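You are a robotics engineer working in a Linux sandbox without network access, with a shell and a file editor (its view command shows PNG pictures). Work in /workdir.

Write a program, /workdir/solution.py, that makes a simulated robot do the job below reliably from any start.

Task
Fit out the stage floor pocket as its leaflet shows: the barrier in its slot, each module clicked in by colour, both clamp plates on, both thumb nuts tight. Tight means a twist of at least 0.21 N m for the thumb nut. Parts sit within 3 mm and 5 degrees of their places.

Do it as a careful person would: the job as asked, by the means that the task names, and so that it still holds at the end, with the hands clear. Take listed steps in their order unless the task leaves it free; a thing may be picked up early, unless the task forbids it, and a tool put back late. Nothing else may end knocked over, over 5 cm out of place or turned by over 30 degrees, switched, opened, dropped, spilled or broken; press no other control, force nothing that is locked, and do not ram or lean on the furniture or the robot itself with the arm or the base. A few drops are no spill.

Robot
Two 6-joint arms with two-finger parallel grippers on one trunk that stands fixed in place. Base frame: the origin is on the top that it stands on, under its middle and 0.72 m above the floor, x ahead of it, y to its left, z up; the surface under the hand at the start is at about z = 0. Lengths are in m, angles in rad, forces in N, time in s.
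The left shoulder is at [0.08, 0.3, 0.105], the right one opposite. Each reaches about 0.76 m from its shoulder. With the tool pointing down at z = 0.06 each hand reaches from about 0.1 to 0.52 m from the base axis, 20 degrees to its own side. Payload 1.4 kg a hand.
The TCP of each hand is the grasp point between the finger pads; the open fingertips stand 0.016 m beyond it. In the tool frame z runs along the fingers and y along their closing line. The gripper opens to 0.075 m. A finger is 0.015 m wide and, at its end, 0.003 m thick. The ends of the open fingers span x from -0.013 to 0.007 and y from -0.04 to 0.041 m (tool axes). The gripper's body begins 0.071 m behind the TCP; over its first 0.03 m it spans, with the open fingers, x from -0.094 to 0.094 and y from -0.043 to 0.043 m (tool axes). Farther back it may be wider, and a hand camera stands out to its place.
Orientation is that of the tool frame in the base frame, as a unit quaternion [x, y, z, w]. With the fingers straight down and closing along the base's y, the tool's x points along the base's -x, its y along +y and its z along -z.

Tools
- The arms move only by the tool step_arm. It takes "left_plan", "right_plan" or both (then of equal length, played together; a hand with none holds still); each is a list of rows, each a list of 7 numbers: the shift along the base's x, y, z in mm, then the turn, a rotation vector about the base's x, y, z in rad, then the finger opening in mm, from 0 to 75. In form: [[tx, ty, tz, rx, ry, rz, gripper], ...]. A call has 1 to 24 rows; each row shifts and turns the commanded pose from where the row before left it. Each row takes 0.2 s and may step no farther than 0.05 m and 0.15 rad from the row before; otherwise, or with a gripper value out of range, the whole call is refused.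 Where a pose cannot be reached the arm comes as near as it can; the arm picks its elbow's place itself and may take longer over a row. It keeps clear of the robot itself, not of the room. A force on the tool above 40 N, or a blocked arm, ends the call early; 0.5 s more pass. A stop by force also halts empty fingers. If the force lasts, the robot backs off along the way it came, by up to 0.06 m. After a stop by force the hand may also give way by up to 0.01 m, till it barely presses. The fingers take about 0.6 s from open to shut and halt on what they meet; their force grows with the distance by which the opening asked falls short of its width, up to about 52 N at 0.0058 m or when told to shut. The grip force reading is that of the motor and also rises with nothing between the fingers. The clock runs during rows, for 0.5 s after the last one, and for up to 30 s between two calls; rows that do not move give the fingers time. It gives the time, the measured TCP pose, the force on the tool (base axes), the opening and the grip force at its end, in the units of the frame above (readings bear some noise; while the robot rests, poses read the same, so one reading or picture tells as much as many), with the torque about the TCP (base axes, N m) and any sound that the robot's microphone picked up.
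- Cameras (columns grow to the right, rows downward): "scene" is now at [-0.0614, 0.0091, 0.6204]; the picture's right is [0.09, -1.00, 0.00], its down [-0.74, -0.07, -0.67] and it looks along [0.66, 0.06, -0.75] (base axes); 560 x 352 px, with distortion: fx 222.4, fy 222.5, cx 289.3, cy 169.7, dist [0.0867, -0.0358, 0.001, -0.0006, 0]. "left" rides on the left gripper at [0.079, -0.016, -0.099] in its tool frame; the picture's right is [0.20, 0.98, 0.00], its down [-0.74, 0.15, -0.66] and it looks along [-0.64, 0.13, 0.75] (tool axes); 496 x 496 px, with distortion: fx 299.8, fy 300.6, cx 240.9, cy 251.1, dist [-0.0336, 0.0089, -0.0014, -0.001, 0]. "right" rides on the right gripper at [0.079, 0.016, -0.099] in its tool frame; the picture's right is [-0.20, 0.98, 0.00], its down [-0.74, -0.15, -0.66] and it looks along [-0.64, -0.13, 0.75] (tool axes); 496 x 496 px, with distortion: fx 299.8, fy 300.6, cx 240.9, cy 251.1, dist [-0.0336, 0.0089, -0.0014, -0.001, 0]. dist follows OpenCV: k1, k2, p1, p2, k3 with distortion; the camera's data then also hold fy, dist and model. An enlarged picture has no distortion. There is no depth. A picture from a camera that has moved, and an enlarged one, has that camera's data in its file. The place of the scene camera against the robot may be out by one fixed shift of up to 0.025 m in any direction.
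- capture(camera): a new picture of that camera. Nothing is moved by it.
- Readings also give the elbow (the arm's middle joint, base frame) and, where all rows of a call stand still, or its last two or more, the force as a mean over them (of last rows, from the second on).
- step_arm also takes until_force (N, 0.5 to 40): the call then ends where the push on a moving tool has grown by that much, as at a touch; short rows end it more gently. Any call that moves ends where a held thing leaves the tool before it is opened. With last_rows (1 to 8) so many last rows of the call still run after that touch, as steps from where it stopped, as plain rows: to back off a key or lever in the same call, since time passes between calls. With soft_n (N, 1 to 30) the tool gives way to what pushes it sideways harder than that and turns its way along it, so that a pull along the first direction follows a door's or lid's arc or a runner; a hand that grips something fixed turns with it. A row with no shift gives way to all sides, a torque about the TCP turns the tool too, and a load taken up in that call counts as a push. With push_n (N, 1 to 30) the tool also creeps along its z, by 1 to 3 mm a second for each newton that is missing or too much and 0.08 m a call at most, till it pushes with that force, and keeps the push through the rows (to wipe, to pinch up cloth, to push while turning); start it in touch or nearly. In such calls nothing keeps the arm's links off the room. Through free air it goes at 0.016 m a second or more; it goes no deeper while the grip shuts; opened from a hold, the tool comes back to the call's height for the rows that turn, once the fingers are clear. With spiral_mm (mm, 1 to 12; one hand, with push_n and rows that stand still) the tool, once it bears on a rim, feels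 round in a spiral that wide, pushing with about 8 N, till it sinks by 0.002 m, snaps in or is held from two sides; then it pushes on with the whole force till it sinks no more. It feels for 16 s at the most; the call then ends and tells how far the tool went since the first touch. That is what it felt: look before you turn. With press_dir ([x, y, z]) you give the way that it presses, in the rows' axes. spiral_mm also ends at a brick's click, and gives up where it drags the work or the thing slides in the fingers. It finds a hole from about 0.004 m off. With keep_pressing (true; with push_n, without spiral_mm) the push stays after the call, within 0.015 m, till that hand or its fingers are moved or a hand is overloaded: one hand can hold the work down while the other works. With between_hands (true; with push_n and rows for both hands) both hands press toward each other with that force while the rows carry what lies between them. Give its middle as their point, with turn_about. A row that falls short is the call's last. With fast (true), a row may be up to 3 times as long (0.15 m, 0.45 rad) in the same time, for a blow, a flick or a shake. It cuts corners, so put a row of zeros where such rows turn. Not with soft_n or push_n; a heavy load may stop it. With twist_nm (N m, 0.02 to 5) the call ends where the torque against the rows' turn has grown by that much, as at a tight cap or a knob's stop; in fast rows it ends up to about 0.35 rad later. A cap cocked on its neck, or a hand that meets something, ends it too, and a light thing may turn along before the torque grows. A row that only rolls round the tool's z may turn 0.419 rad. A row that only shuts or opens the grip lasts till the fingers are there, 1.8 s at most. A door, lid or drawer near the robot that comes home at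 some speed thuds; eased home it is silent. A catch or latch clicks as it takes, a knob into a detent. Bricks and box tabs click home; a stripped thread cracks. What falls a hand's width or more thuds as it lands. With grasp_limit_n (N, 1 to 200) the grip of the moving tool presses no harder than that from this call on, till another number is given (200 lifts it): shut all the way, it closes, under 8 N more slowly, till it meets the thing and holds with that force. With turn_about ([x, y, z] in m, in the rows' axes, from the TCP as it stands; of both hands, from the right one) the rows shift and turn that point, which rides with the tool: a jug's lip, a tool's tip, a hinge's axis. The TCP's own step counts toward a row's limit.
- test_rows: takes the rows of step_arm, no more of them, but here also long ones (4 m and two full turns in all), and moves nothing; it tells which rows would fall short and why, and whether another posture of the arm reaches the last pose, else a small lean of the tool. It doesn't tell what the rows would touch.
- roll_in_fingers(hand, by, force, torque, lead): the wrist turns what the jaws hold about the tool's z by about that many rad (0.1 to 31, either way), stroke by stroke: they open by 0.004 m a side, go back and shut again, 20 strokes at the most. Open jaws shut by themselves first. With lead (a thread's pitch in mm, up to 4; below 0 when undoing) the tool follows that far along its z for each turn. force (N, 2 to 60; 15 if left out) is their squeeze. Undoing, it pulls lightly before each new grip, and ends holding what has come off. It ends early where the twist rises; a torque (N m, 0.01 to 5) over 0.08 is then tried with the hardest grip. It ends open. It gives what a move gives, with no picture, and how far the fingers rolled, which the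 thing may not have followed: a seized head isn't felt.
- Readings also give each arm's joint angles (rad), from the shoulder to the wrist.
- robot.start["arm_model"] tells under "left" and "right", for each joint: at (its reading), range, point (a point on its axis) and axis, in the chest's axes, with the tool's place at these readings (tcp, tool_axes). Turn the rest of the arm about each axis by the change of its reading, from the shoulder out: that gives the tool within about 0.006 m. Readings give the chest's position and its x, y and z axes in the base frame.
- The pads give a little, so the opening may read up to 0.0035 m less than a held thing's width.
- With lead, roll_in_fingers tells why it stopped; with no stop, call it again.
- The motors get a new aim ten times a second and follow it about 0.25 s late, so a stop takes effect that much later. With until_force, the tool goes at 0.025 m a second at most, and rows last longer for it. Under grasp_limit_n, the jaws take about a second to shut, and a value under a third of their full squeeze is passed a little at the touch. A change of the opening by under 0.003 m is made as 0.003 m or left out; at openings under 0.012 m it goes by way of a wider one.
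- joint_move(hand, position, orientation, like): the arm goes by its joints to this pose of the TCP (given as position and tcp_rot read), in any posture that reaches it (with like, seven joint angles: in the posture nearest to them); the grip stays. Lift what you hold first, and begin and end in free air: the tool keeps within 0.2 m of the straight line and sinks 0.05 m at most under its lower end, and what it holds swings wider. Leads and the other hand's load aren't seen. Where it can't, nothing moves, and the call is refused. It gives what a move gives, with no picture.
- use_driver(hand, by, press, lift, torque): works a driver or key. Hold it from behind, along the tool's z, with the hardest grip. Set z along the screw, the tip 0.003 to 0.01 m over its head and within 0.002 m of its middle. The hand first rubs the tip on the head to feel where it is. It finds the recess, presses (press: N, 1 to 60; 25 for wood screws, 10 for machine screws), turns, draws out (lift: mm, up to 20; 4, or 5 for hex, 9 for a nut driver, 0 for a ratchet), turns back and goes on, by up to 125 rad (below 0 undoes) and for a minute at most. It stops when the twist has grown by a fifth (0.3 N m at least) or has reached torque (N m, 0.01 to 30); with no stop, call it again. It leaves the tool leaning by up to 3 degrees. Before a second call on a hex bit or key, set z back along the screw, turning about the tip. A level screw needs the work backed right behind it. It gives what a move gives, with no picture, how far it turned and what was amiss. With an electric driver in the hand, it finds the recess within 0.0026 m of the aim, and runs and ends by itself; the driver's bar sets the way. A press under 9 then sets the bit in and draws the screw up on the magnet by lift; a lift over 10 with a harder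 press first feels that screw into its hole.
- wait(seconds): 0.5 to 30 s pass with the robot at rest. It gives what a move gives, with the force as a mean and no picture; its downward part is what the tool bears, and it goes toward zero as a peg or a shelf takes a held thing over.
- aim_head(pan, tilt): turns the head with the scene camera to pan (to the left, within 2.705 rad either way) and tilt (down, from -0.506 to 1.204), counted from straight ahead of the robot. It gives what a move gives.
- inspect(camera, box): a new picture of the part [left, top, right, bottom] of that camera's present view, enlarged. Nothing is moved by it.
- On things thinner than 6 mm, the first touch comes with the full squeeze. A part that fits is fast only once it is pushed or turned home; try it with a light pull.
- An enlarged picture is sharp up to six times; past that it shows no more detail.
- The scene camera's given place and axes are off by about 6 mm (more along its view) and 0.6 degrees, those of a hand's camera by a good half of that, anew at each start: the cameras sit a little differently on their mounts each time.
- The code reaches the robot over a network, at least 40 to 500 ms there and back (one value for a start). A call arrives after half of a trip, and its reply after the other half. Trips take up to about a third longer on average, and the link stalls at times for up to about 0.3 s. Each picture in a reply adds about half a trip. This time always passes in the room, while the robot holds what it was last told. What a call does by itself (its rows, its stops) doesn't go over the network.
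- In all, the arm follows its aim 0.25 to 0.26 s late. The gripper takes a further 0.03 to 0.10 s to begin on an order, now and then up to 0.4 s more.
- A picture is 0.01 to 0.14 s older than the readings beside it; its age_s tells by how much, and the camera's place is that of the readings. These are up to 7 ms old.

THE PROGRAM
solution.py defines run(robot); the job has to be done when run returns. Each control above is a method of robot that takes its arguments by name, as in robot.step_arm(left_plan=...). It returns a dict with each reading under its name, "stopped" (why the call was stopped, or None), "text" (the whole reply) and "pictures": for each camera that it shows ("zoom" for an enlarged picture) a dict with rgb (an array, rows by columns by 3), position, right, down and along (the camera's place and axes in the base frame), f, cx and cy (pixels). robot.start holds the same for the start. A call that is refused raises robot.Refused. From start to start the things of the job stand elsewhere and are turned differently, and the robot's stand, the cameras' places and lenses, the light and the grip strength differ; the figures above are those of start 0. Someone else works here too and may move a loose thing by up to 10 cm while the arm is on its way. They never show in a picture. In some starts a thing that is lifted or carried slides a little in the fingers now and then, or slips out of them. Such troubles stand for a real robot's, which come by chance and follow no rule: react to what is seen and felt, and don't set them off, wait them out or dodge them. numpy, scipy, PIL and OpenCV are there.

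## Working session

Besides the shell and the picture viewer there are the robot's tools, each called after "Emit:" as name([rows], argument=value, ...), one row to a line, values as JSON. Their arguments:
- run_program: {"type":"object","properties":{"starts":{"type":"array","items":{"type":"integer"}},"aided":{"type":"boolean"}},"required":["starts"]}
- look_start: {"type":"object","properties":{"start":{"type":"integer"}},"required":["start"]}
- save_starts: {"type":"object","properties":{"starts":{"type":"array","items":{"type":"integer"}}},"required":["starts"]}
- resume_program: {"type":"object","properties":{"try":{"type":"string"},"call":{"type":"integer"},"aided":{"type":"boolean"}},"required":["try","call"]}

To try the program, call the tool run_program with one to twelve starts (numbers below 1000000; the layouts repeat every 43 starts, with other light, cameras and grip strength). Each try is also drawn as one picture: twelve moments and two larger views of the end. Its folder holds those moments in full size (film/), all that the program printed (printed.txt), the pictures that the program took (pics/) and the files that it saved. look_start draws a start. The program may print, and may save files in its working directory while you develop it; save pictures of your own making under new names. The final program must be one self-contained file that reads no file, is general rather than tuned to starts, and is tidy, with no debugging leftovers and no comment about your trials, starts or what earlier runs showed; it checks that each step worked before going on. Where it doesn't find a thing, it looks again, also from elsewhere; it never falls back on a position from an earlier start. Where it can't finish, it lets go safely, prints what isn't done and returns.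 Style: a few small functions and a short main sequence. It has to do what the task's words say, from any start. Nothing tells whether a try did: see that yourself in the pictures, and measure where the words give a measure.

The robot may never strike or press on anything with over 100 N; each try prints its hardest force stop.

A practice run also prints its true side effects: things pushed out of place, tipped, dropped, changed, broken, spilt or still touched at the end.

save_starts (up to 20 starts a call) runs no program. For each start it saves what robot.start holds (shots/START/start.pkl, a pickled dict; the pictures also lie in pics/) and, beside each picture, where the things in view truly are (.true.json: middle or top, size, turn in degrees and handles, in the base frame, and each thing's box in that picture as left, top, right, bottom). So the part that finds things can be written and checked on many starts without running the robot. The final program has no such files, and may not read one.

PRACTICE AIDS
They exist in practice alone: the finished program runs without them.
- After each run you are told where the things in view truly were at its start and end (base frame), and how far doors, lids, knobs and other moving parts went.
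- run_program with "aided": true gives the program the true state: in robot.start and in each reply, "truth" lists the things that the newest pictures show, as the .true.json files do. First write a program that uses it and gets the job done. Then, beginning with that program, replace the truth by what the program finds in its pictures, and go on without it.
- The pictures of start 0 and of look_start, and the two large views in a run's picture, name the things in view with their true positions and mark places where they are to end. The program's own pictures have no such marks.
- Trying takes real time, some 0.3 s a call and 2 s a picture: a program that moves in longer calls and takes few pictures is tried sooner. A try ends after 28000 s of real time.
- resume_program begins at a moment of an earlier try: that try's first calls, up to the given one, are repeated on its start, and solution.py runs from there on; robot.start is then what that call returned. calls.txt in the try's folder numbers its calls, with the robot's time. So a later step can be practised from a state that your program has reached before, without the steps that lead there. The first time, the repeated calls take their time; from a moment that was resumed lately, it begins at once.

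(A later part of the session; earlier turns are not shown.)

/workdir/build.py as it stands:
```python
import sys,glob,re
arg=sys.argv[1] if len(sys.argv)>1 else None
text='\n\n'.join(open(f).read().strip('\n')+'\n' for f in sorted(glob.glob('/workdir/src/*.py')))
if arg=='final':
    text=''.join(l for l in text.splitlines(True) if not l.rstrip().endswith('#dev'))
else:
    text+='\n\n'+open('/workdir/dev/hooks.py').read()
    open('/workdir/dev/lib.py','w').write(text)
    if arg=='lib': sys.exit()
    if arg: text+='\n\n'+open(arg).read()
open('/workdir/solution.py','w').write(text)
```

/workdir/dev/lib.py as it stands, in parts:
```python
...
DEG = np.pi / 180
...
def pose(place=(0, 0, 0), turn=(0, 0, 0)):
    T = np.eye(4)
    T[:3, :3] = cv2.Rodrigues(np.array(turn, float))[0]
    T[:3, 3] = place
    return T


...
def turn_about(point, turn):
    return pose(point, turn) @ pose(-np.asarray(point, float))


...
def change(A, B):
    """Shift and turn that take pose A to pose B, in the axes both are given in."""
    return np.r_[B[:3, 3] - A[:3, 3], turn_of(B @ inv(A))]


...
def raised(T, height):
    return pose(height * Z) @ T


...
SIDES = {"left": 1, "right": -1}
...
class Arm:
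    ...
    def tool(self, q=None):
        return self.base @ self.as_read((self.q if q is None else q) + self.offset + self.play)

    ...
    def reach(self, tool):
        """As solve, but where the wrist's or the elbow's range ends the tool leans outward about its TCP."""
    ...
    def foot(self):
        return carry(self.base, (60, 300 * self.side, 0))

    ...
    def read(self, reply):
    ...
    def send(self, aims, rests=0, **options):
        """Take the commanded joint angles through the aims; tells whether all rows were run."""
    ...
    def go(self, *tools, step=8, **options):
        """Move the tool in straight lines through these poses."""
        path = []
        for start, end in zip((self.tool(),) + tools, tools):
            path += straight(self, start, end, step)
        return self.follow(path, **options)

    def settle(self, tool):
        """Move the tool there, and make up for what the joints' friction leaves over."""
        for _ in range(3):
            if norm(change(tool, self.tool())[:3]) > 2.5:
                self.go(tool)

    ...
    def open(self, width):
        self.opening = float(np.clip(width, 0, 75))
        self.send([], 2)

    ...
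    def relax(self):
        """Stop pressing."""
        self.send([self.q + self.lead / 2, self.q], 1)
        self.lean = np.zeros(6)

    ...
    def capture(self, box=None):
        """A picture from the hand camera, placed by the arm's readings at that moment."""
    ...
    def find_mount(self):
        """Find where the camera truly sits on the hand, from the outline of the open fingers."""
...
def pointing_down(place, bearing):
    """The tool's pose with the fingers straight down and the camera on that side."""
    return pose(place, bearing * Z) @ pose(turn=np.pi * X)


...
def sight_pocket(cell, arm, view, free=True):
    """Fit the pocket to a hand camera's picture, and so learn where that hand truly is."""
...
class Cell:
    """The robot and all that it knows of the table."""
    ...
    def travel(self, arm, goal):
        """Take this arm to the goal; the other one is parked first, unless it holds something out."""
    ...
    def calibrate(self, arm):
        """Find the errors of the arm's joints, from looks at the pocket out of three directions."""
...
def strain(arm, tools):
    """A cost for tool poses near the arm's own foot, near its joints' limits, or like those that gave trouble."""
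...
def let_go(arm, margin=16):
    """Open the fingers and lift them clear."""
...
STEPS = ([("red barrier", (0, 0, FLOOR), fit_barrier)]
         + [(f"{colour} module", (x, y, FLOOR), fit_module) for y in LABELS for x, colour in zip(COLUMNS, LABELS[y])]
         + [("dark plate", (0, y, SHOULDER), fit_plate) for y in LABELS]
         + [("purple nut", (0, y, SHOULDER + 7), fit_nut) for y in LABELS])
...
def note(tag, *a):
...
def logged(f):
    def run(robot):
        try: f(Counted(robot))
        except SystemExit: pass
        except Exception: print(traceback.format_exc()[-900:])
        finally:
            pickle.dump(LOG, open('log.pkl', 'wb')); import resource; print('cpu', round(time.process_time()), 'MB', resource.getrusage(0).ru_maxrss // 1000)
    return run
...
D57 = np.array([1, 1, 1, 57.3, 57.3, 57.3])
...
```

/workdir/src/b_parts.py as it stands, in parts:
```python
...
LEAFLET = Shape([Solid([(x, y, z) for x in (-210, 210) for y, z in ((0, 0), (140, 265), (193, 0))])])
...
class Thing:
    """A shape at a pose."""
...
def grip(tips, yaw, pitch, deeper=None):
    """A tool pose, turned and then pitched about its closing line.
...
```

```bash
cd /workdir && cat > dev/nut_setup.py <<'EOF'
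# dev: from 026_start21 call 1210, a calibrated cell with everything seated
def near_yaw(robot, camera):
    return next((t["yaw"] for t in robot.capture(camera=camera).get("truth", []) if "nut" in t["name"] and t["centre"][0] < 0.38), None)
def seated_cell(robot):
    r = robot.step_arm(right_plan=[[0, 0, 15, 0, 0, 0, 75]] * 5 + [[0, 0, 0, 0, 0, 0, 75]], left_plan=[[0, 0, 0, 0, 0, 0, 75]] * 6)
    robot.start = dict(r, pictures={n: robot.capture(camera=n)["pictures"][n] for n in SIDES})
    keep = Cell.locate_pocket; Cell.locate_pocket = lambda s: pose((380, 0, 0), -90 * DEG * Z)
    cell = Cell(robot); Cell.locate_pocket = keep
    for name, place, _ in STEPS:
        part = next(p for p in cell.parts if str(p) == name and p.seat is None); part.at = part.seat = pose(place)
    nut = next(p for p in cell.parts if isinstance(p, Nut) and p.at[1, 3] < 0)
    cell.leaflet = Thing(LEAFLET, cell.base @ pose((626, -64, 0), -89 * DEG * Z))
    for arm in cell.arms[::-1]:
        arm.opening = 75
        cell.travel(arm, arm.reach(pointing_down((0, -60, 190), np.arctan2(*arm.foot()[1::-1])))); arm.find_mount(); cell.calibrate(arm)
    return cell, nut
def tool_at(yaw, height=75.5, pitch=0, x=0):
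    return pose((0, -46, 0)) @ grip((0, 0, height), yaw, pitch) @ pose(x * X)
def take_nut(cell, arm, tool):
    arm.opening = 48; cell.travel(arm, arm.reach(raised(tool, 30))); ok = sight_pocket(cell, arm, arm.capture())
    arm.settle(tool); arm.relax(); arm.open(0); note("gripped", ok, arm.gap, change(tool, arm.tool()) * D57)
EOF
cat dev/nut_setup.py > dev/nut_test2.py; cat >> dev/nut_test2.py <<'EOF'
def trial(robot):
    cell, nut = seated_cell(robot); left, right = cell.arms
    def best(arm, true, sweep):
        firsts = [true + 90 + 60 * k for k in range(6)]
        return min(firsts, key=lambda f: strain(arm, np.array([tool_at(f - a) for a in np.linspace(-sweep / 2, sweep, 9)])).max())
    def ramp(arm, first, angles, limit=0.72, **kw):
        for a in angles:
            arm.go(tool_at(first - a, **kw), step=30, rests=2); M = [arm.moment[2]]
            for _ in range(1): arm.send([], 1); M.append(arm.moment[2])
            d = change(tool_at(first, **kw), arm.tool()) * D57
            note("ramp", f"hand {-d[5]:.1f} nut {near_yaw(robot, arm.name)} M {np.mean(M):.2f} gap {arm.gap:.1f}", d[:3].round(1), arm.force.round(), arm.moment[:2].round(2))
            if abs(np.mean(M)) > limit: break
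    true = 69
    for arm, kw, onward in (right, {}, np.arange(2, 41, 2)), (right, dict(height=70.5), None), (left, {}, None), (left, dict(height=70.5, x=3), None):
        first = best(arm, true, 60); note("TRIAL", arm.name, kw, true, first)
        take_nut(cell, arm, tool_at(first, **kw))
        if onward is None:
            back = 105 - true; arm.go(*[tool_at(first + a, **kw) for a in np.linspace(0, back, 9)[1:]], step=30)
            note("undone", near_yaw(robot, arm.name)); arm.relax(); arm.open(48); true = near_yaw(robot, arm.name); first += back
            first += (true + 90 - first + 30) % 60 - 30
            arm.go(raised(arm.tool(), 30)); take_nut(cell, arm, tool_at(first, **kw)); onward = np.arange(4, 81, 4)
        ramp(arm, first, onward, **kw)
        let_go(arm, 18); true = near_yaw(robot, arm.name); note("LEFT AT", true)
run = logged(trial)
EOF
python3 build.py dev/nut_test2.py && echo built; grep -n "^def pointing_down" -A5 src/*.py; grep -n "^LEAFLET" -A3 src/b_parts.py; grep -n "def find_leaflet" -A14 src/*.py | cut -d- -f3-
```

```text
built
src/e_way.py:61:def pointing_down(place, bearing):
src/e_way.py-62-    """The tool's pose with the fingers straight down and the camera on that side."""
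src/e_way.py-63-    return pose(place, bearing * Z) @ pose(turn=np.pi * X)
44:LEAFLET = Shape([Solid([(x, y, z) for x in (-210, 210) for y, z in ((0, 0), (140, 265), (193, 0))])])
45-
46-# A finger in the tool's axes, y counted outward from the jaw: its outline, and slices through it.
47-FINGER_OUTLINE = ((-49.8, 3.2, -32), (-27.6, 1.4, -8), (-7.3, 1, 16), (4.7, 1, 16), (4.7, 3.8, 16),
src/f_find.py:174:def find_leaflet(view, blind):
    """The leaflet's pose, from where its white sheet meets the table behind the pocket."""
    votes = colour_votes(view, "white", blind)
    tries = [match_outline(view, votes, LEAFLET, pose((0, 165, 0), yaw * DEG * Z), 220)
             for yaw in range(-30, 31, 3)]
    return max(match_outline(view, votes, LEAFLET, match.at, 40) for match in tries)
```

```bash
cd /workdir && sed -i 's/cell.base @ pose((626, -64, 0), -89 \* DEG \* Z)/pose((64, 150, 0))/' dev/nut_setup.py dev/nut_test2.py && python3 build.py dev/nut_test2.py && echo built
```

```text
built
```

Emit:
resume_program(try="026_start21", call=1210, aided=true)

```text
start 21: the program ran to its end; ended at 2186 s after 293 calls; force stops 0; side effects: none; picture: runs/032_start21/film.png
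truly, at the start (base frame, m): red barrier middle [0.223, 0.018, 0.027], turned -122.0 degrees; clamp plate middle [0.55, 0.298, 0.02], turned -87.0 degrees; clamp plate middle [0.432, -0.343, 0.02], turned -86.0 degrees; red audio module middle [0.231, -0.28, 0.017], turned -143.0 degrees; blue audio module middle [0.236, 0.148, 0.017], turned 71.0 degrees; yellow audio module middle [0.132, 0.126, 0.017], turned 86.0 degrees; green audio module middle [0.301, -0.269, 0.017], turned -177.0 degrees; orange power module middle [0.302, 0.183, 0.017], turned -178.0 degrees; white power module middle [0.299, -0.194, 0.023], turned -87.0 degrees; white power module middle [0.419, 0.313, 0.017], turned 169.0 degrees; orange power module middle [0.356, -0.201, 0.023], turned -104.0 degrees; thumb nut middle [0.213, 0.249, 0.009], turned 153.0 degrees; thumb nut middle [0.331, -0.389, 0.009], turned 89.0 degrees; batten rest middle [0.432, -0.343, 0.008], turned -86.0 degrees; batten rest middle [0.55, 0.298, 0.008], turned -87.0 degrees; floor pocket middle [0.38, 0.0, 0.043], turned -90.0 degrees
truly, at the end (base frame, m): red barrier middle [0.38, 0.001, 0.045], turned -90.0 degrees; clamp plate middle [0.426, 0.001, 0.064], turned -90.0 degrees; clamp plate middle [0.334, 0.0, 0.064], turned -91.0 degrees; red audio module middle [0.334, 0.098, 0.047], turned 180.0 degrees; blue audio module middle [0.334, 0.042, 0.047], turned 90.0 degrees; yellow audio module middle [0.334, -0.042, 0.047], turned 0.0 degrees; green audio module middle [0.334, -0.098, 0.047], turned -90.0 degrees; orange power module middle [0.426, 0.098, 0.047], turned 179.0 degrees; white power module middle [0.426, 0.042, 0.047], turned 180.0 degrees; white power module middle [0.426, -0.042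, 0.047], turned -179.0 degrees; orange power module middle [0.426, -0.098, 0.047], turned 0.0 degrees; thumb nut middle [0.426, 0.0, 0.076], turned 163.0 degrees; thumb nut middle [0.334, 0.0, 0.076], turned 60.0 degrees; floor pocket middle [0.38, 0.0, 0.043], turned -90.0 degrees; slotted block middle [0.225, 0.017, 0.01], turned -123.0 degrees; floor pocket leaflet middle [0.626, -0.064, 0.133], turned -89.0 degrees
cpu 30 MB 159
```

```bash
cd /workdir && cp dev/solution_026.py solution.py && echo RESTORED && d=$(ls -d runs/* | tail -1) && echo $d && cut -d' ' -f4- $d/notes.txt | cut -c1-130 | head -120
```

```text
RESTORED
runs/032_start21
route right 20 900 0
mount right 0.9859155 [ 3.05 -0.72 -5.75  0.   -0.   -0.  ]
route right 20 900 0
pocket right 0.6584504 1287 [-1.22  2.87  2.34 -1.07 -2.43  0.86]
route right 20 900 0
pocket right 0.66485417 1562 [ 2.64  0.75 -7.55 -0.01 -2.52  0.86]
route right 20 900 0
pocket right 0.7413556 1312 [-1.1   2.54  4.05 -0.4  -2.93  1.01]
route right 20 900 0
pocket right 0.66217273 1491 [-2.05 -0.43 -2.44  0.3  -0.02 -0.22]
route right 20 900 0
pocket right 0.6460439 1599 [-0.18 -0.64 -1.08  0.26  0.36  0.05]
route right 20 900 0
route left 20 900 0
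mount left 1.0 [-4.08 -1.08 -2.76 -0.    0.    0.  ]
route left 20 900 0
pocket left 0.79090965 1223 [-1.67  6.09  3.43 -2.46  1.36 -0.64]
route left 20 900 0
pocket left 0.79529923 1499 [-1.37 -1.32 -2.47  0.67 -0.15 -0.24]
route left 20 900 0
pocket left 0.8178511 1295 [-4.37 -0.48 -1.26  0.55 -0.28 -0.13]
TRIAL right {} 69 399
route left 20 900 0
route right 20 900 0
pocket right 0.67166865 1124 [ 0.42  1.85 -0.71 -0.55 -0.49 -0.09]
gripped True 29.70 [ 0.05  0.01 -1.63 -0.14 -0.11 -0.17]
ramp hand 0.5 nut 69.0 M 0.34 gap 29.7 [ 0.3 -0.5 -2.1] [ 6. -3.  1.] [0.11 0.2 ]
ramp hand 2.5 nut 68.0 M 0.59 gap 29.7 [ 1.2  0.2 -2. ] [ 5. -3.  0.] [-0.12  0.04]
ramp hand 6.4 nut 67.0 M 0.51 gap 29.5 [ 0.8  0.1 -1.9] [ 5. -3. -0.] [-0.32 -0.17]
ramp hand 8.8 nut 67.0 M 0.42 gap 29.5 [ 0.2 -0.4 -1.7] [ 6. -4. -0.] [-0.41 -0.22]
ramp hand 10.4 nut 67.0 M 0.42 gap 29.5 [ 0.2 -0.3 -1.6] [ 4. -0. -2.] [-0.3 -0.3]
ramp hand 13.1 nut 66.0 M 0.30 gap 29.3 [-0.1 -0.7 -1.8] [ 6. -3. -2.] [-0.25 -0.32]
ramp hand 14.6 nut 66.0 M 0.30 gap 29.3 [-0.7 -0.7 -1.6] [ 4. -2. -2.] [-0.23 -0.3 ]
ramp hand 16.0 nut 66.0 M 0.36 gap 29.1 [-0.6  0.1 -0.8] [ 3.  1. -6.] [-0.24 -0.35]
ramp hand 17.7 nut 66.0 M 0.44 gap 29.0 [-0.2 -0.7 -1.3] [ 5. -2. -3.] [-0.22 -0.28]
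ramp hand 19.8 nut 65.0 M 0.59 gap 28.8 [-0.2 -0.7 -1.1] [ 8. -4. -4.] [-0.09 -0.14]
ramp hand 21.9 nut 64.0 M 0.66 gap 28.8 [-1.1  0.1 -1.1] [ 8. -4. -5.] [-0.02 -0.16]
ramp hand 24.3 nut 62.0 M 0.73 gap 29.0 [-0.3 -0.4 -1. ] [ 6. -4. -6.] [ 0.07 -0.12]
LEFT AT 61.00
TRIAL right {'height': 70.5} 61.00 271.00
route right 20 900 150
pocket right 0.67924196 1412 [-0.54 -1.   -0.48  0.26  0.5   0.26]
gripped True 29.80 [-0.87 -0.26 -3.01 -0.31 -0.04 -0.2 ]
undone 88.00
route right 20 900 150
pocket right 0.7210967 1351 [ 0.56 -1.76 -0.17 -0.18  0.57  0.41]
gripped True 29.70 [-1.6  -0.52 -0.4  -0.17  0.4  -0.31]
ramp hand 3.1 nut 86.0 M 0.26 gap 29.7 [-1.  -0.1  0.4] [-7.  6.  5.] [-0.05 -0.1 ]
ramp hand 7.5 nut 82.0 M 0.33 gap 29.7 [-0.4 -0.4  0.4] [-6.  6.  4.] [-0.14  0.2 ]
ramp hand 11.4 nut 78.0 M 0.38 gap 29.7 [-1.   0.1 -0.2] [-3.  4.  3.] [-0.08  0.45]
ramp hand 15.6 nut 74.0 M 0.48 gap 29.7 [-0.8  0.2 -0.2] [-5.  5.  4.] [-0.05  0.27]
ramp hand 19.9 nut 70.0 M 0.54 gap 29.7 [-0.4  0.1 -0.2] [-5.  5.  4.] [-0.06  0.31]
ramp hand 24.7 nut 70.0 M 0.51 gap 29.5 [ 0.1  0.7 -0.4] [-4.  4.  5.] [0.   0.28]
ramp hand 30.3 nut 69.0 M 0.28 gap 29.0 [-0.2  0.2 -0.3] [-6.  5.  4.] [-0.05  0.01]
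ramp hand 32.3 nut 69.0 M 0.42 gap 28.8 [ 0.5  0.2 -0.4] [-4.  5.  3.] [-0.2   0.21]
ramp hand 35.1 nut 68.0 M 0.56 gap 28.8 [ 1.  -1.3 -0. ] [-4.  4.  2.] [0.26 0.35]
ramp hand 39.1 nut 65.0 M 0.69 gap 28.8 [ 0.2 -0.3 -0.4] [-3.  3.  2.] [0.29 0.42]
ramp hand 44.3 nut 60.0 M 0.78 gap 28.8 [ 0.9  0.  -0.5] [-3.  5.  4.] [-0.04  0.29]
LEFT AT 60.00
TRIAL left {} 60.00 210.00
route right 20 900 0
route left 20 900 0
pocket left 0.76404816 1232 [-1.24 -0.02 -1.5   0.3  -0.14  0.11]
gripped True 29.70 [ 1.26  0.96 -2.73 -0.48 -0.18 -0.07]
undone 88.00
route left 20 900 150
pocket left 0.76172274 1317 [-1.16  1.21 -1.06  0.49  0.12  0.27]
gripped True 29.70 [-0.41  0.33  0.    0.14 -0.06  0.07]
ramp hand 2.9 nut 86.0 M 0.27 gap 29.7 [-0.8 -0.3 -0.4] [-7. -7.  0.] [ 0.04 -0.13]
ramp hand 7.3 nut 81.0 M 0.33 gap 29.7 [-0.1  0.5  0.2] [4. 4. 3.] [-0.04  0.14]
ramp hand 11.8 nut 77.0 M 0.42 gap 29.7 [0.3 0.2 0.3] [6. 6. 6.] [0.04 0.33]
ramp hand 15.7 nut 73.0 M 0.51 gap 29.7 [-0.5 -0.9 -0.4] [-7. -6. -0.] [0.32 0.14]
ramp hand 19.8 nut 70.0 M 0.56 gap 29.7 [-0.  -0.6 -0.4] [-6. -5.  0.] [0.35 0.13]
ramp hand 24.1 nut 67.0 M 0.61 gap 29.7 [0.5 0.3 0.4] [7. 6. 5.] [0.11 0.21]
ramp hand 28.9 nut 66.0 M 0.52 gap 29.5 [ 0.1 -0.   0.3] [6. 5. 4.] [0.11 0.21]
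ramp hand 34.1 nut 66.0 M 0.32 gap 29.3 [-0.7  0.2 -0.5] [1. 1. 4.] [-0.05 -0.06]
ramp hand 36.7 nut 66.0 M 0.38 gap 29.0 [0.3 0.9 0.3] [5. 5. 4.] [-0.15 -0.09]
ramp hand 39.2 nut 65.0 M 0.57 gap 28.8 [1.1 0.5 0.1] [6. 5. 6.] [0.07 0.17]
ramp hand 43.3 nut 62.0 M 0.74 gap 29.0 [0.  0.3 0.4] [5. 4. 4.] [ 0.14 -0.18]
LEFT AT 62.00
TRIAL left {'height': 70.5, 'x': 3} 62.00 212.00
route left 20 900 150
pocket left 0.7465621 1154 [-0.17 -0.8   0.42  0.11  0.23 -0.28]
gripped True 29.80 [-0.15  0.21  1.99  0.42  0.29 -0.34]
undone 104.00
route left 20 900 150
pocket left 0.74339867 1383 [-0.14 -0.83 -0.91  0.43 -0.08 -0.01]
gripped True 29.80 [-0.56  0.5  -1.66 -0.25  0.13  0.26]
ramp hand 3.4 nut 101.0 M 0.10 gap 29.8 [ 0.  -0.7 -2. ] [-4. -5. -0.] [-0.02  0.11]
ramp hand 8.1 nut 96.0 M 0.11 gap 29.8 [-0.2 -0.7 -1.9] [-6. -6. -1.] [0.09 0.09]
ramp hand 12.4 nut 92.0 M 0.14 gap 29.8 [-0.7 -0.3 -1.7] [-7. -7. -1.] [ 0.03 -0.16]
ramp hand 15.7 nut 89.0 M 0.16 gap 29.8 [-0.9  0.  -0.5] [-1. -2. -3.] [0.02 0.01]
ramp hand 20.0 nut 84.0 M 0.24 gap 29.8 [-0.9 -0.1 -0.5] [-1. -3. -4.] [0.04 0.06]
ramp hand 23.6 nut 81.0 M 0.34 gap 29.8 [-1.4  0.2 -1.4] [-5. -7. -2.] [0.34 0.22]
ramp hand 28.0 nut 77.0 M 0.41 gap 29.8 [-1.  -0.1 -1.3] [-7. -7. -2.] [ 0.02 -0.14]
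ramp hand 31.9 nut 73.0 M 0.52 gap 29.8 [-0.2  0.9 -0.7] [-7. -7. -7.] [0.19 0.16]
ramp hand 35.7 nut 69.0 M 0.59 gap 29.8 [-0.1  1.2 -0.6] [4. 1. 0.] [-0.02  0.15]
ramp hand 40.3 nut 68.0 M 0.59 gap 29.7 [-0.3  2.  -0.7] [ 5.  1. -1.] [0.26 0.32]
ramp hand 45.3 nut 67.0 M 0.45 gap 29.5 [-0.   2.8 -0.5] [5. 3. 1.] [0.19 0.25]
ramp hand 49.4 nut 67.0 M 0.39 gap 29.3 [-0.3  1.4 -0.2] [10.  6.  0.] [-0.04  0.07]
ramp hand 52.2 nut 66.0 M 0.52 gap 29.0 [-0.5  1.8 -0.1] [10.  6.  1.] [0.16 0.27]
ramp hand 55.3 nut 65.0 M 0.68 gap 28.8 [-0.3  1.9  0.1] [8. 3. 1.] [0.46 0.01]
ramp hand 59.9 nut 60.0 M 0.81 gap 29.0 [-0.5  2.1  0.1] [10.  4. -1.] [0.28 0.12]
LEFT AT 60.00
```

```bash
cd /workdir && python3 - <<'EOF'
s=open('dev/nut_setup.py').read()
s=s.replace('right_plan=[[0, 0, 15, 0, 0, 0, 75]] * 5 +','right_plan=[[0, 0, 15 * (robot.start["right_position"][0] > 0.25), 0, 0, 0, 75]] * 5 +')
s+='''
def trial(robot):
    cell, _ = seated_cell(robot); arm = cell.arms[0]
    for y in 46, -46:
        yaw = lambda: next(t["yaw"] for t in robot.capture(camera="scene")["truth"] + robot.capture(camera="left")["truth"] if "nut" in t["name"] and (t["centre"][0] > 0.38) == (y > 0))
        true = yaw()
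        tools = [pose((0, y, 0)) @ grip((0, 0, 75.5), true + 90 + 60 * k, p) for k in range(6) for p in (0, 8, -8, 16, -16)]
        tool = min(tools, key=lambda t: strain(arm, np.array([t, turn_about(t[:3, 3], -0.3 * Z) @ t])).max() + 100 * (1 + t[2, 2]))
        take_nut(cell, arm, tool); out = []
        for k in range(24):
            M = []
            for rows in [[0, 0, 0, 0, 0, -0.01, 0], [0] * 7], [[0] * 7], [[0] * 7]:
                arm.read(robot.step_arm(left_plan=rows)); M.append(arm.moment[2])
            now = yaw(); out.append(f"{np.mean(M):.2f}/{true - now:.0f}")
            if abs(true - now) >= 2 or np.mean(M) > 0.75 or abs(arm.gap - 29.7) > 0.6: break
        print("nut", y, "left at", true, "gap", round(arm.gap, 1), "reading/degrees moved:", *out)
        arm.lead = np.zeros(6); let_go(arm, 18)
run = logged(trial)
'''
open('dev/nut_measure.py','w').write(s)
EOF
python3 build.py dev/nut_measure.py && echo built; tail -3 runs/026_start31/calls.txt
```

```text
built
1545 2089.5 s test_rows
1546 2094.9 s step_arm
1547 2098.0 s step_arm
```

Emit:
resume_program(try="026_start21", call=1210, aided=true)

```text
start 21: the program ran to its end; ended at 2034 s after 156 calls; force stops 0; side effects: none; picture: runs/033_start21/film.png
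truly, at the start (base frame, m): red barrier middle [0.223, 0.018, 0.027], turned -122.0 degrees; clamp plate middle [0.55, 0.298, 0.02], turned -87.0 degrees; clamp plate middle [0.432, -0.343, 0.02], turned -86.0 degrees; red audio module middle [0.231, -0.28, 0.017], turned -143.0 degrees; blue audio module middle [0.236, 0.148, 0.017], turned 71.0 degrees; yellow audio module middle [0.132, 0.126, 0.017], turned 86.0 degrees; green audio module middle [0.301, -0.269, 0.017], turned -177.0 degrees; orange power module middle [0.302, 0.183, 0.017], turned -178.0 degrees; white power module middle [0.299, -0.194, 0.023], turned -87.0 degrees; white power module middle [0.419, 0.313, 0.017], turned 169.0 degrees; orange power module middle [0.356, -0.201, 0.023], turned -104.0 degrees; thumb nut middle [0.213, 0.249, 0.009], turned 153.0 degrees; thumb nut middle [0.331, -0.389, 0.009], turned 89.0 degrees; batten rest middle [0.432, -0.343, 0.008], turned -86.0 degrees; batten rest middle [0.55, 0.298, 0.008], turned -87.0 degrees; floor pocket middle [0.38, 0.0, 0.043], turned -90.0 degrees
truly, at the end (base frame, m): red barrier middle [0.38, 0.001, 0.045], turned -90.0 degrees; clamp plate middle [0.426, 0.001, 0.064], turned -90.0 degrees; clamp plate middle [0.334, 0.0, 0.064], turned -90.0 degrees; red audio module middle [0.334, 0.098, 0.047], turned 180.0 degrees; blue audio module middle [0.334, 0.042, 0.047], turned 90.0 degrees; yellow audio module middle [0.334, -0.042, 0.047], turned 0.0 degrees; green audio module middle [0.334, -0.098, 0.047], turned -90.0 degrees; orange power module middle [0.426, 0.098, 0.047], turned 179.0 degrees; white power module middle [0.426, 0.042, 0.047], turned 180.0 degrees; white power module middle [0.426, -0.042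, 0.047], turned -179.0 degrees; orange power module middle [0.426, -0.098, 0.047], turned 0.0 degrees; thumb nut middle [0.426, 0.0, 0.076], turned 161.0 degrees; thumb nut middle [0.334, 0.0, 0.076], turned 67.0 degrees; floor pocket middle [0.38, 0.0, 0.043], turned -90.0 degrees; slotted block middle [0.225, 0.017, 0.01], turned -123.0 degrees; floor pocket leaflet middle [0.626, -0.064, 0.133], turned -89.0 degrees
nut 46 left at 163.0 gap 29.7 reading/degrees moved: 0.08/0 0.14/0 0.22/0 0.28/0 0.34/1 0.35/1 0.31/1 0.39/2
nut -46 left at 69.0 gap 29.8 reading/degrees moved: -0.01/0 0.06/0 0.12/0 0.19/0 0.22/0 0.26/0 0.30/1 0.31/1 0.37/1 0.37/2
cpu 32 MB 158
```

```bash
cd /workdir && cp dev/solution_026.py solution.py && echo RESTORED
```

```text
RESTORED
```

```bash
cd /workdir && python3 - <<'EOF'
s=open('dev/nut_measure.py').read()
a=s.index('        for k in range(24):'); b=s.index('        print("nut"')
s=s[:a]+'''        for a in range(2, 13, 2):
            arm.go(turn_about(tool[:3, 3], -a * DEG * Z) @ tool, step=30, rests=0); M = arm.moment[2]
            now = yaw(); out.append(f"{M:.2f}/{true - now:.0f}")
            if abs(true - now) >= 3 or M > 0.75: break
'''+s[b:]
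open('dev/nut_measure.py','w').write(s)
EOF
python3 build.py dev/nut_measure.py && echo built
```

```text
built
```

Emit:
resume_program(try="026_start21", call=1210, aided=true)

```text
start 21: the program ran to its end; ended at 2003 s after 103 calls; force stops 0; side effects: none; picture: runs/034_start21/film.png
truly, at the start (base frame, m): red barrier middle [0.223, 0.018, 0.027], turned -122.0 degrees; clamp plate middle [0.55, 0.298, 0.02], turned -87.0 degrees; clamp plate middle [0.432, -0.343, 0.02], turned -86.0 degrees; red audio module middle [0.231, -0.28, 0.017], turned -143.0 degrees; blue audio module middle [0.236, 0.148, 0.017], turned 71.0 degrees; yellow audio module middle [0.132, 0.126, 0.017], turned 86.0 degrees; green audio module middle [0.301, -0.269, 0.017], turned -177.0 degrees; orange power module middle [0.302, 0.183, 0.017], turned -178.0 degrees; white power module middle [0.299, -0.194, 0.023], turned -87.0 degrees; white power module middle [0.419, 0.313, 0.017], turned 169.0 degrees; orange power module middle [0.356, -0.201, 0.023], turned -104.0 degrees; thumb nut middle [0.213, 0.249, 0.009], turned 153.0 degrees; thumb nut middle [0.331, -0.389, 0.009], turned 89.0 degrees; batten rest middle [0.432, -0.343, 0.008], turned -86.0 degrees; batten rest middle [0.55, 0.298, 0.008], turned -87.0 degrees; floor pocket middle [0.38, 0.0, 0.043], turned -90.0 degrees
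truly, at the end (base frame, m): red barrier middle [0.38, 0.001, 0.045], turned -90.0 degrees; clamp plate middle [0.426, 0.001, 0.064], turned -90.0 degrees; clamp plate middle [0.334, 0.0, 0.064], turned -90.0 degrees; red audio module middle [0.334, 0.098, 0.047], turned 180.0 degrees; blue audio module middle [0.334, 0.042, 0.047], turned 90.0 degrees; yellow audio module middle [0.334, -0.042, 0.047], turned 0.0 degrees; green audio module middle [0.334, -0.098, 0.047], turned -90.0 degrees; orange power module middle [0.426, 0.098, 0.047], turned 179.0 degrees; white power module middle [0.426, 0.042, 0.047], turned 180.0 degrees; white power module middle [0.426, -0.042, 0.047], turned -179.0 degrees; orange power module middle [0.426, -0.098, 0.047], turned 0.0 degrees; thumb nut middle [0.426, 0.0, 0.076], turned 163.0 degrees; thumb nut middle [0.334, 0.0, 0.076], turned 67.0 degrees; floor pocket middle [0.38, 0.0, 0.043], turned -90.0 degrees; slotted block middle [0.225, 0.017, 0.01], turned -123.0 degrees; floor pocket leaflet middle [0.626, -0.064, 0.133], turned -89.0 degrees
nut 46 left at 163.0 gap 29.1 reading/degrees moved: 0.42/0 0.27/0 -0.18/0 -0.26/0 -0.24/0 0.19/0
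nut -46 left at 69.0 gap 29.3 reading/degrees moved: 0.37/0 0.63/1 0.57/1 0.47/1 0.43/2 0.31/2
cpu 37 MB 158
```

Emit:
resume_program(try="026_start31", call=1547, aided=true)

```text
start 31: the program ran to its end; ended at 2213 s after 88 calls; force stops 0; side effects: none; picture: runs/035_start31/film.png
truly, at the start (base frame, m): red barrier middle [0.255, 0.076, 0.027], turned -83.0 degrees; clamp plate middle [0.443, 0.309, 0.02], turned -97.0 degrees; clamp plate middle [0.455, -0.29, 0.02], turned -90.0 degrees; red audio module middle [0.209, -0.368, 0.017], turned -14.0 degrees; blue audio module middle [0.138, 0.193, 0.017], turned -124.0 degrees; yellow audio module middle [0.215, 0.258, 0.017], turned 9.0 degrees; green audio module middle [0.17, -0.08, 0.017], turned 9.0 degrees; orange power module middle [0.34, 0.177, 0.017], turned -101.0 degrees; white power module middle [0.379, -0.263, 0.017], turned -41.0 degrees; white power module middle [0.284, 0.253, 0.017], turned -158.0 degrees; orange power module middle [0.247, -0.127, 0.017], turned -23.0 degrees; thumb nut middle [0.318, 0.359, 0.009], turned 176.0 degrees; thumb nut middle [0.276, -0.381, 0.009], turned 19.0 degrees; batten rest middle [0.443, 0.309, 0.008], turned -97.0 degrees; batten rest middle [0.455, -0.29, 0.008], turned -90.0 degrees; slotted block middle [0.255, 0.076, 0.01], turned -83.0 degrees
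truly, at the end (base frame, m): red barrier middle [0.38, 0.0, 0.045], turned -90.0 degrees; clamp plate middle [0.334, -0.001, 0.064], turned 90.0 degrees; clamp plate middle [0.427, 0.0, 0.064], turned -90.0 degrees; red audio module middle [0.334, 0.098, 0.047], turned -90.0 degrees; blue audio module middle [0.334, 0.042, 0.047], turned 180.0 degrees; yellow audio module middle [0.334, -0.042, 0.047], turned 0.0 degrees; green audio module middle [0.334, -0.098, 0.047], turned 1.0 degrees; orange power module middle [0.426, -0.098, 0.047], turned -180.0 degrees; white power module middle [0.426, 0.042, 0.047], turned 180.0 degrees; white power module middle [0.426, -0.042, 0.047], turned 0.0 degrees; orange power module middle [0.426, 0.098, 0.047], turned -90.0 degrees; thumb nut middle [0.426, 0.0, 0.076], turned 145.0 degrees; thumb nut middle [0.334, 0.0, 0.076], turned 28.0 degrees; floor pocket middle [0.38, 0.0, 0.043], turned -90.0 degrees; slotted block middle [0.255, 0.076, 0.01], turned -83.0 degrees; floor pocket leaflet middle [0.64, 0.007, 0.133], turned -78.0 degrees
nut 46 left at 146.0 gap 29.0 reading/degrees moved: 0.47/0 0.68/0 0.53/1 0.47/1 0.43/1 0.41/1
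nut -46 left at 33.0 gap 29.7 reading/degrees moved: 0.47/0 0.60/1 0.68/4
cpu 21 MB 156
```

```bash
cd /workdir && cp dev/solution_026.py solution.py && echo RESTORED
```

```text
RESTORED
```

```bash
cd /workdir && mkdir -p dev/bak/src_tighten && cp src/*.py dev/bak/src_tighten/ && cp dev/bak/src026/*.py src/ && python3 build.py final && cmp solution.py runs/026_start31/solution.py && cmp solution.py dev/solution_026.py && echo "identical to the tested file" && python3 -c "import solution; print(solution.run)" && grep -c "#dev\|truth\|pickle" solution.py; for s in $(seq 20 31); do echo "$s: $(tr '\n' ' ' < runs/026_start$s/printed.txt | cut -c1-330)"; done
```

```text
identical to the tested file
<function run at 0x7f8787be0a40>
0
20: Trying again: the dark plate is not in its seat. The pocket is fitted out. 
21: The pocket is fitted out. 
22: Trying again: there is no free way. Trying again: something is in the way of the blue module. Trying again: the dark plate has slipped out of the fingers. The pocket is fitted out. 
23: Trying again: the orange module has slipped out of the fingers. The pocket is fitted out. 
24: The pocket is fitted out. 
25: The pocket is fitted out. 
26: The pocket is fitted out. 
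27: The pocket is fitted out. 
28: The pocket is fitted out. 
29: Trying again: the red module is not in its seat. Trying again: something is in the way of the yellow module. Trying again: something is in the way of the yellow module. The pocket is fitted out. 
30: The pocket is fitted out. 
31: The pocket is fitted out. 
```

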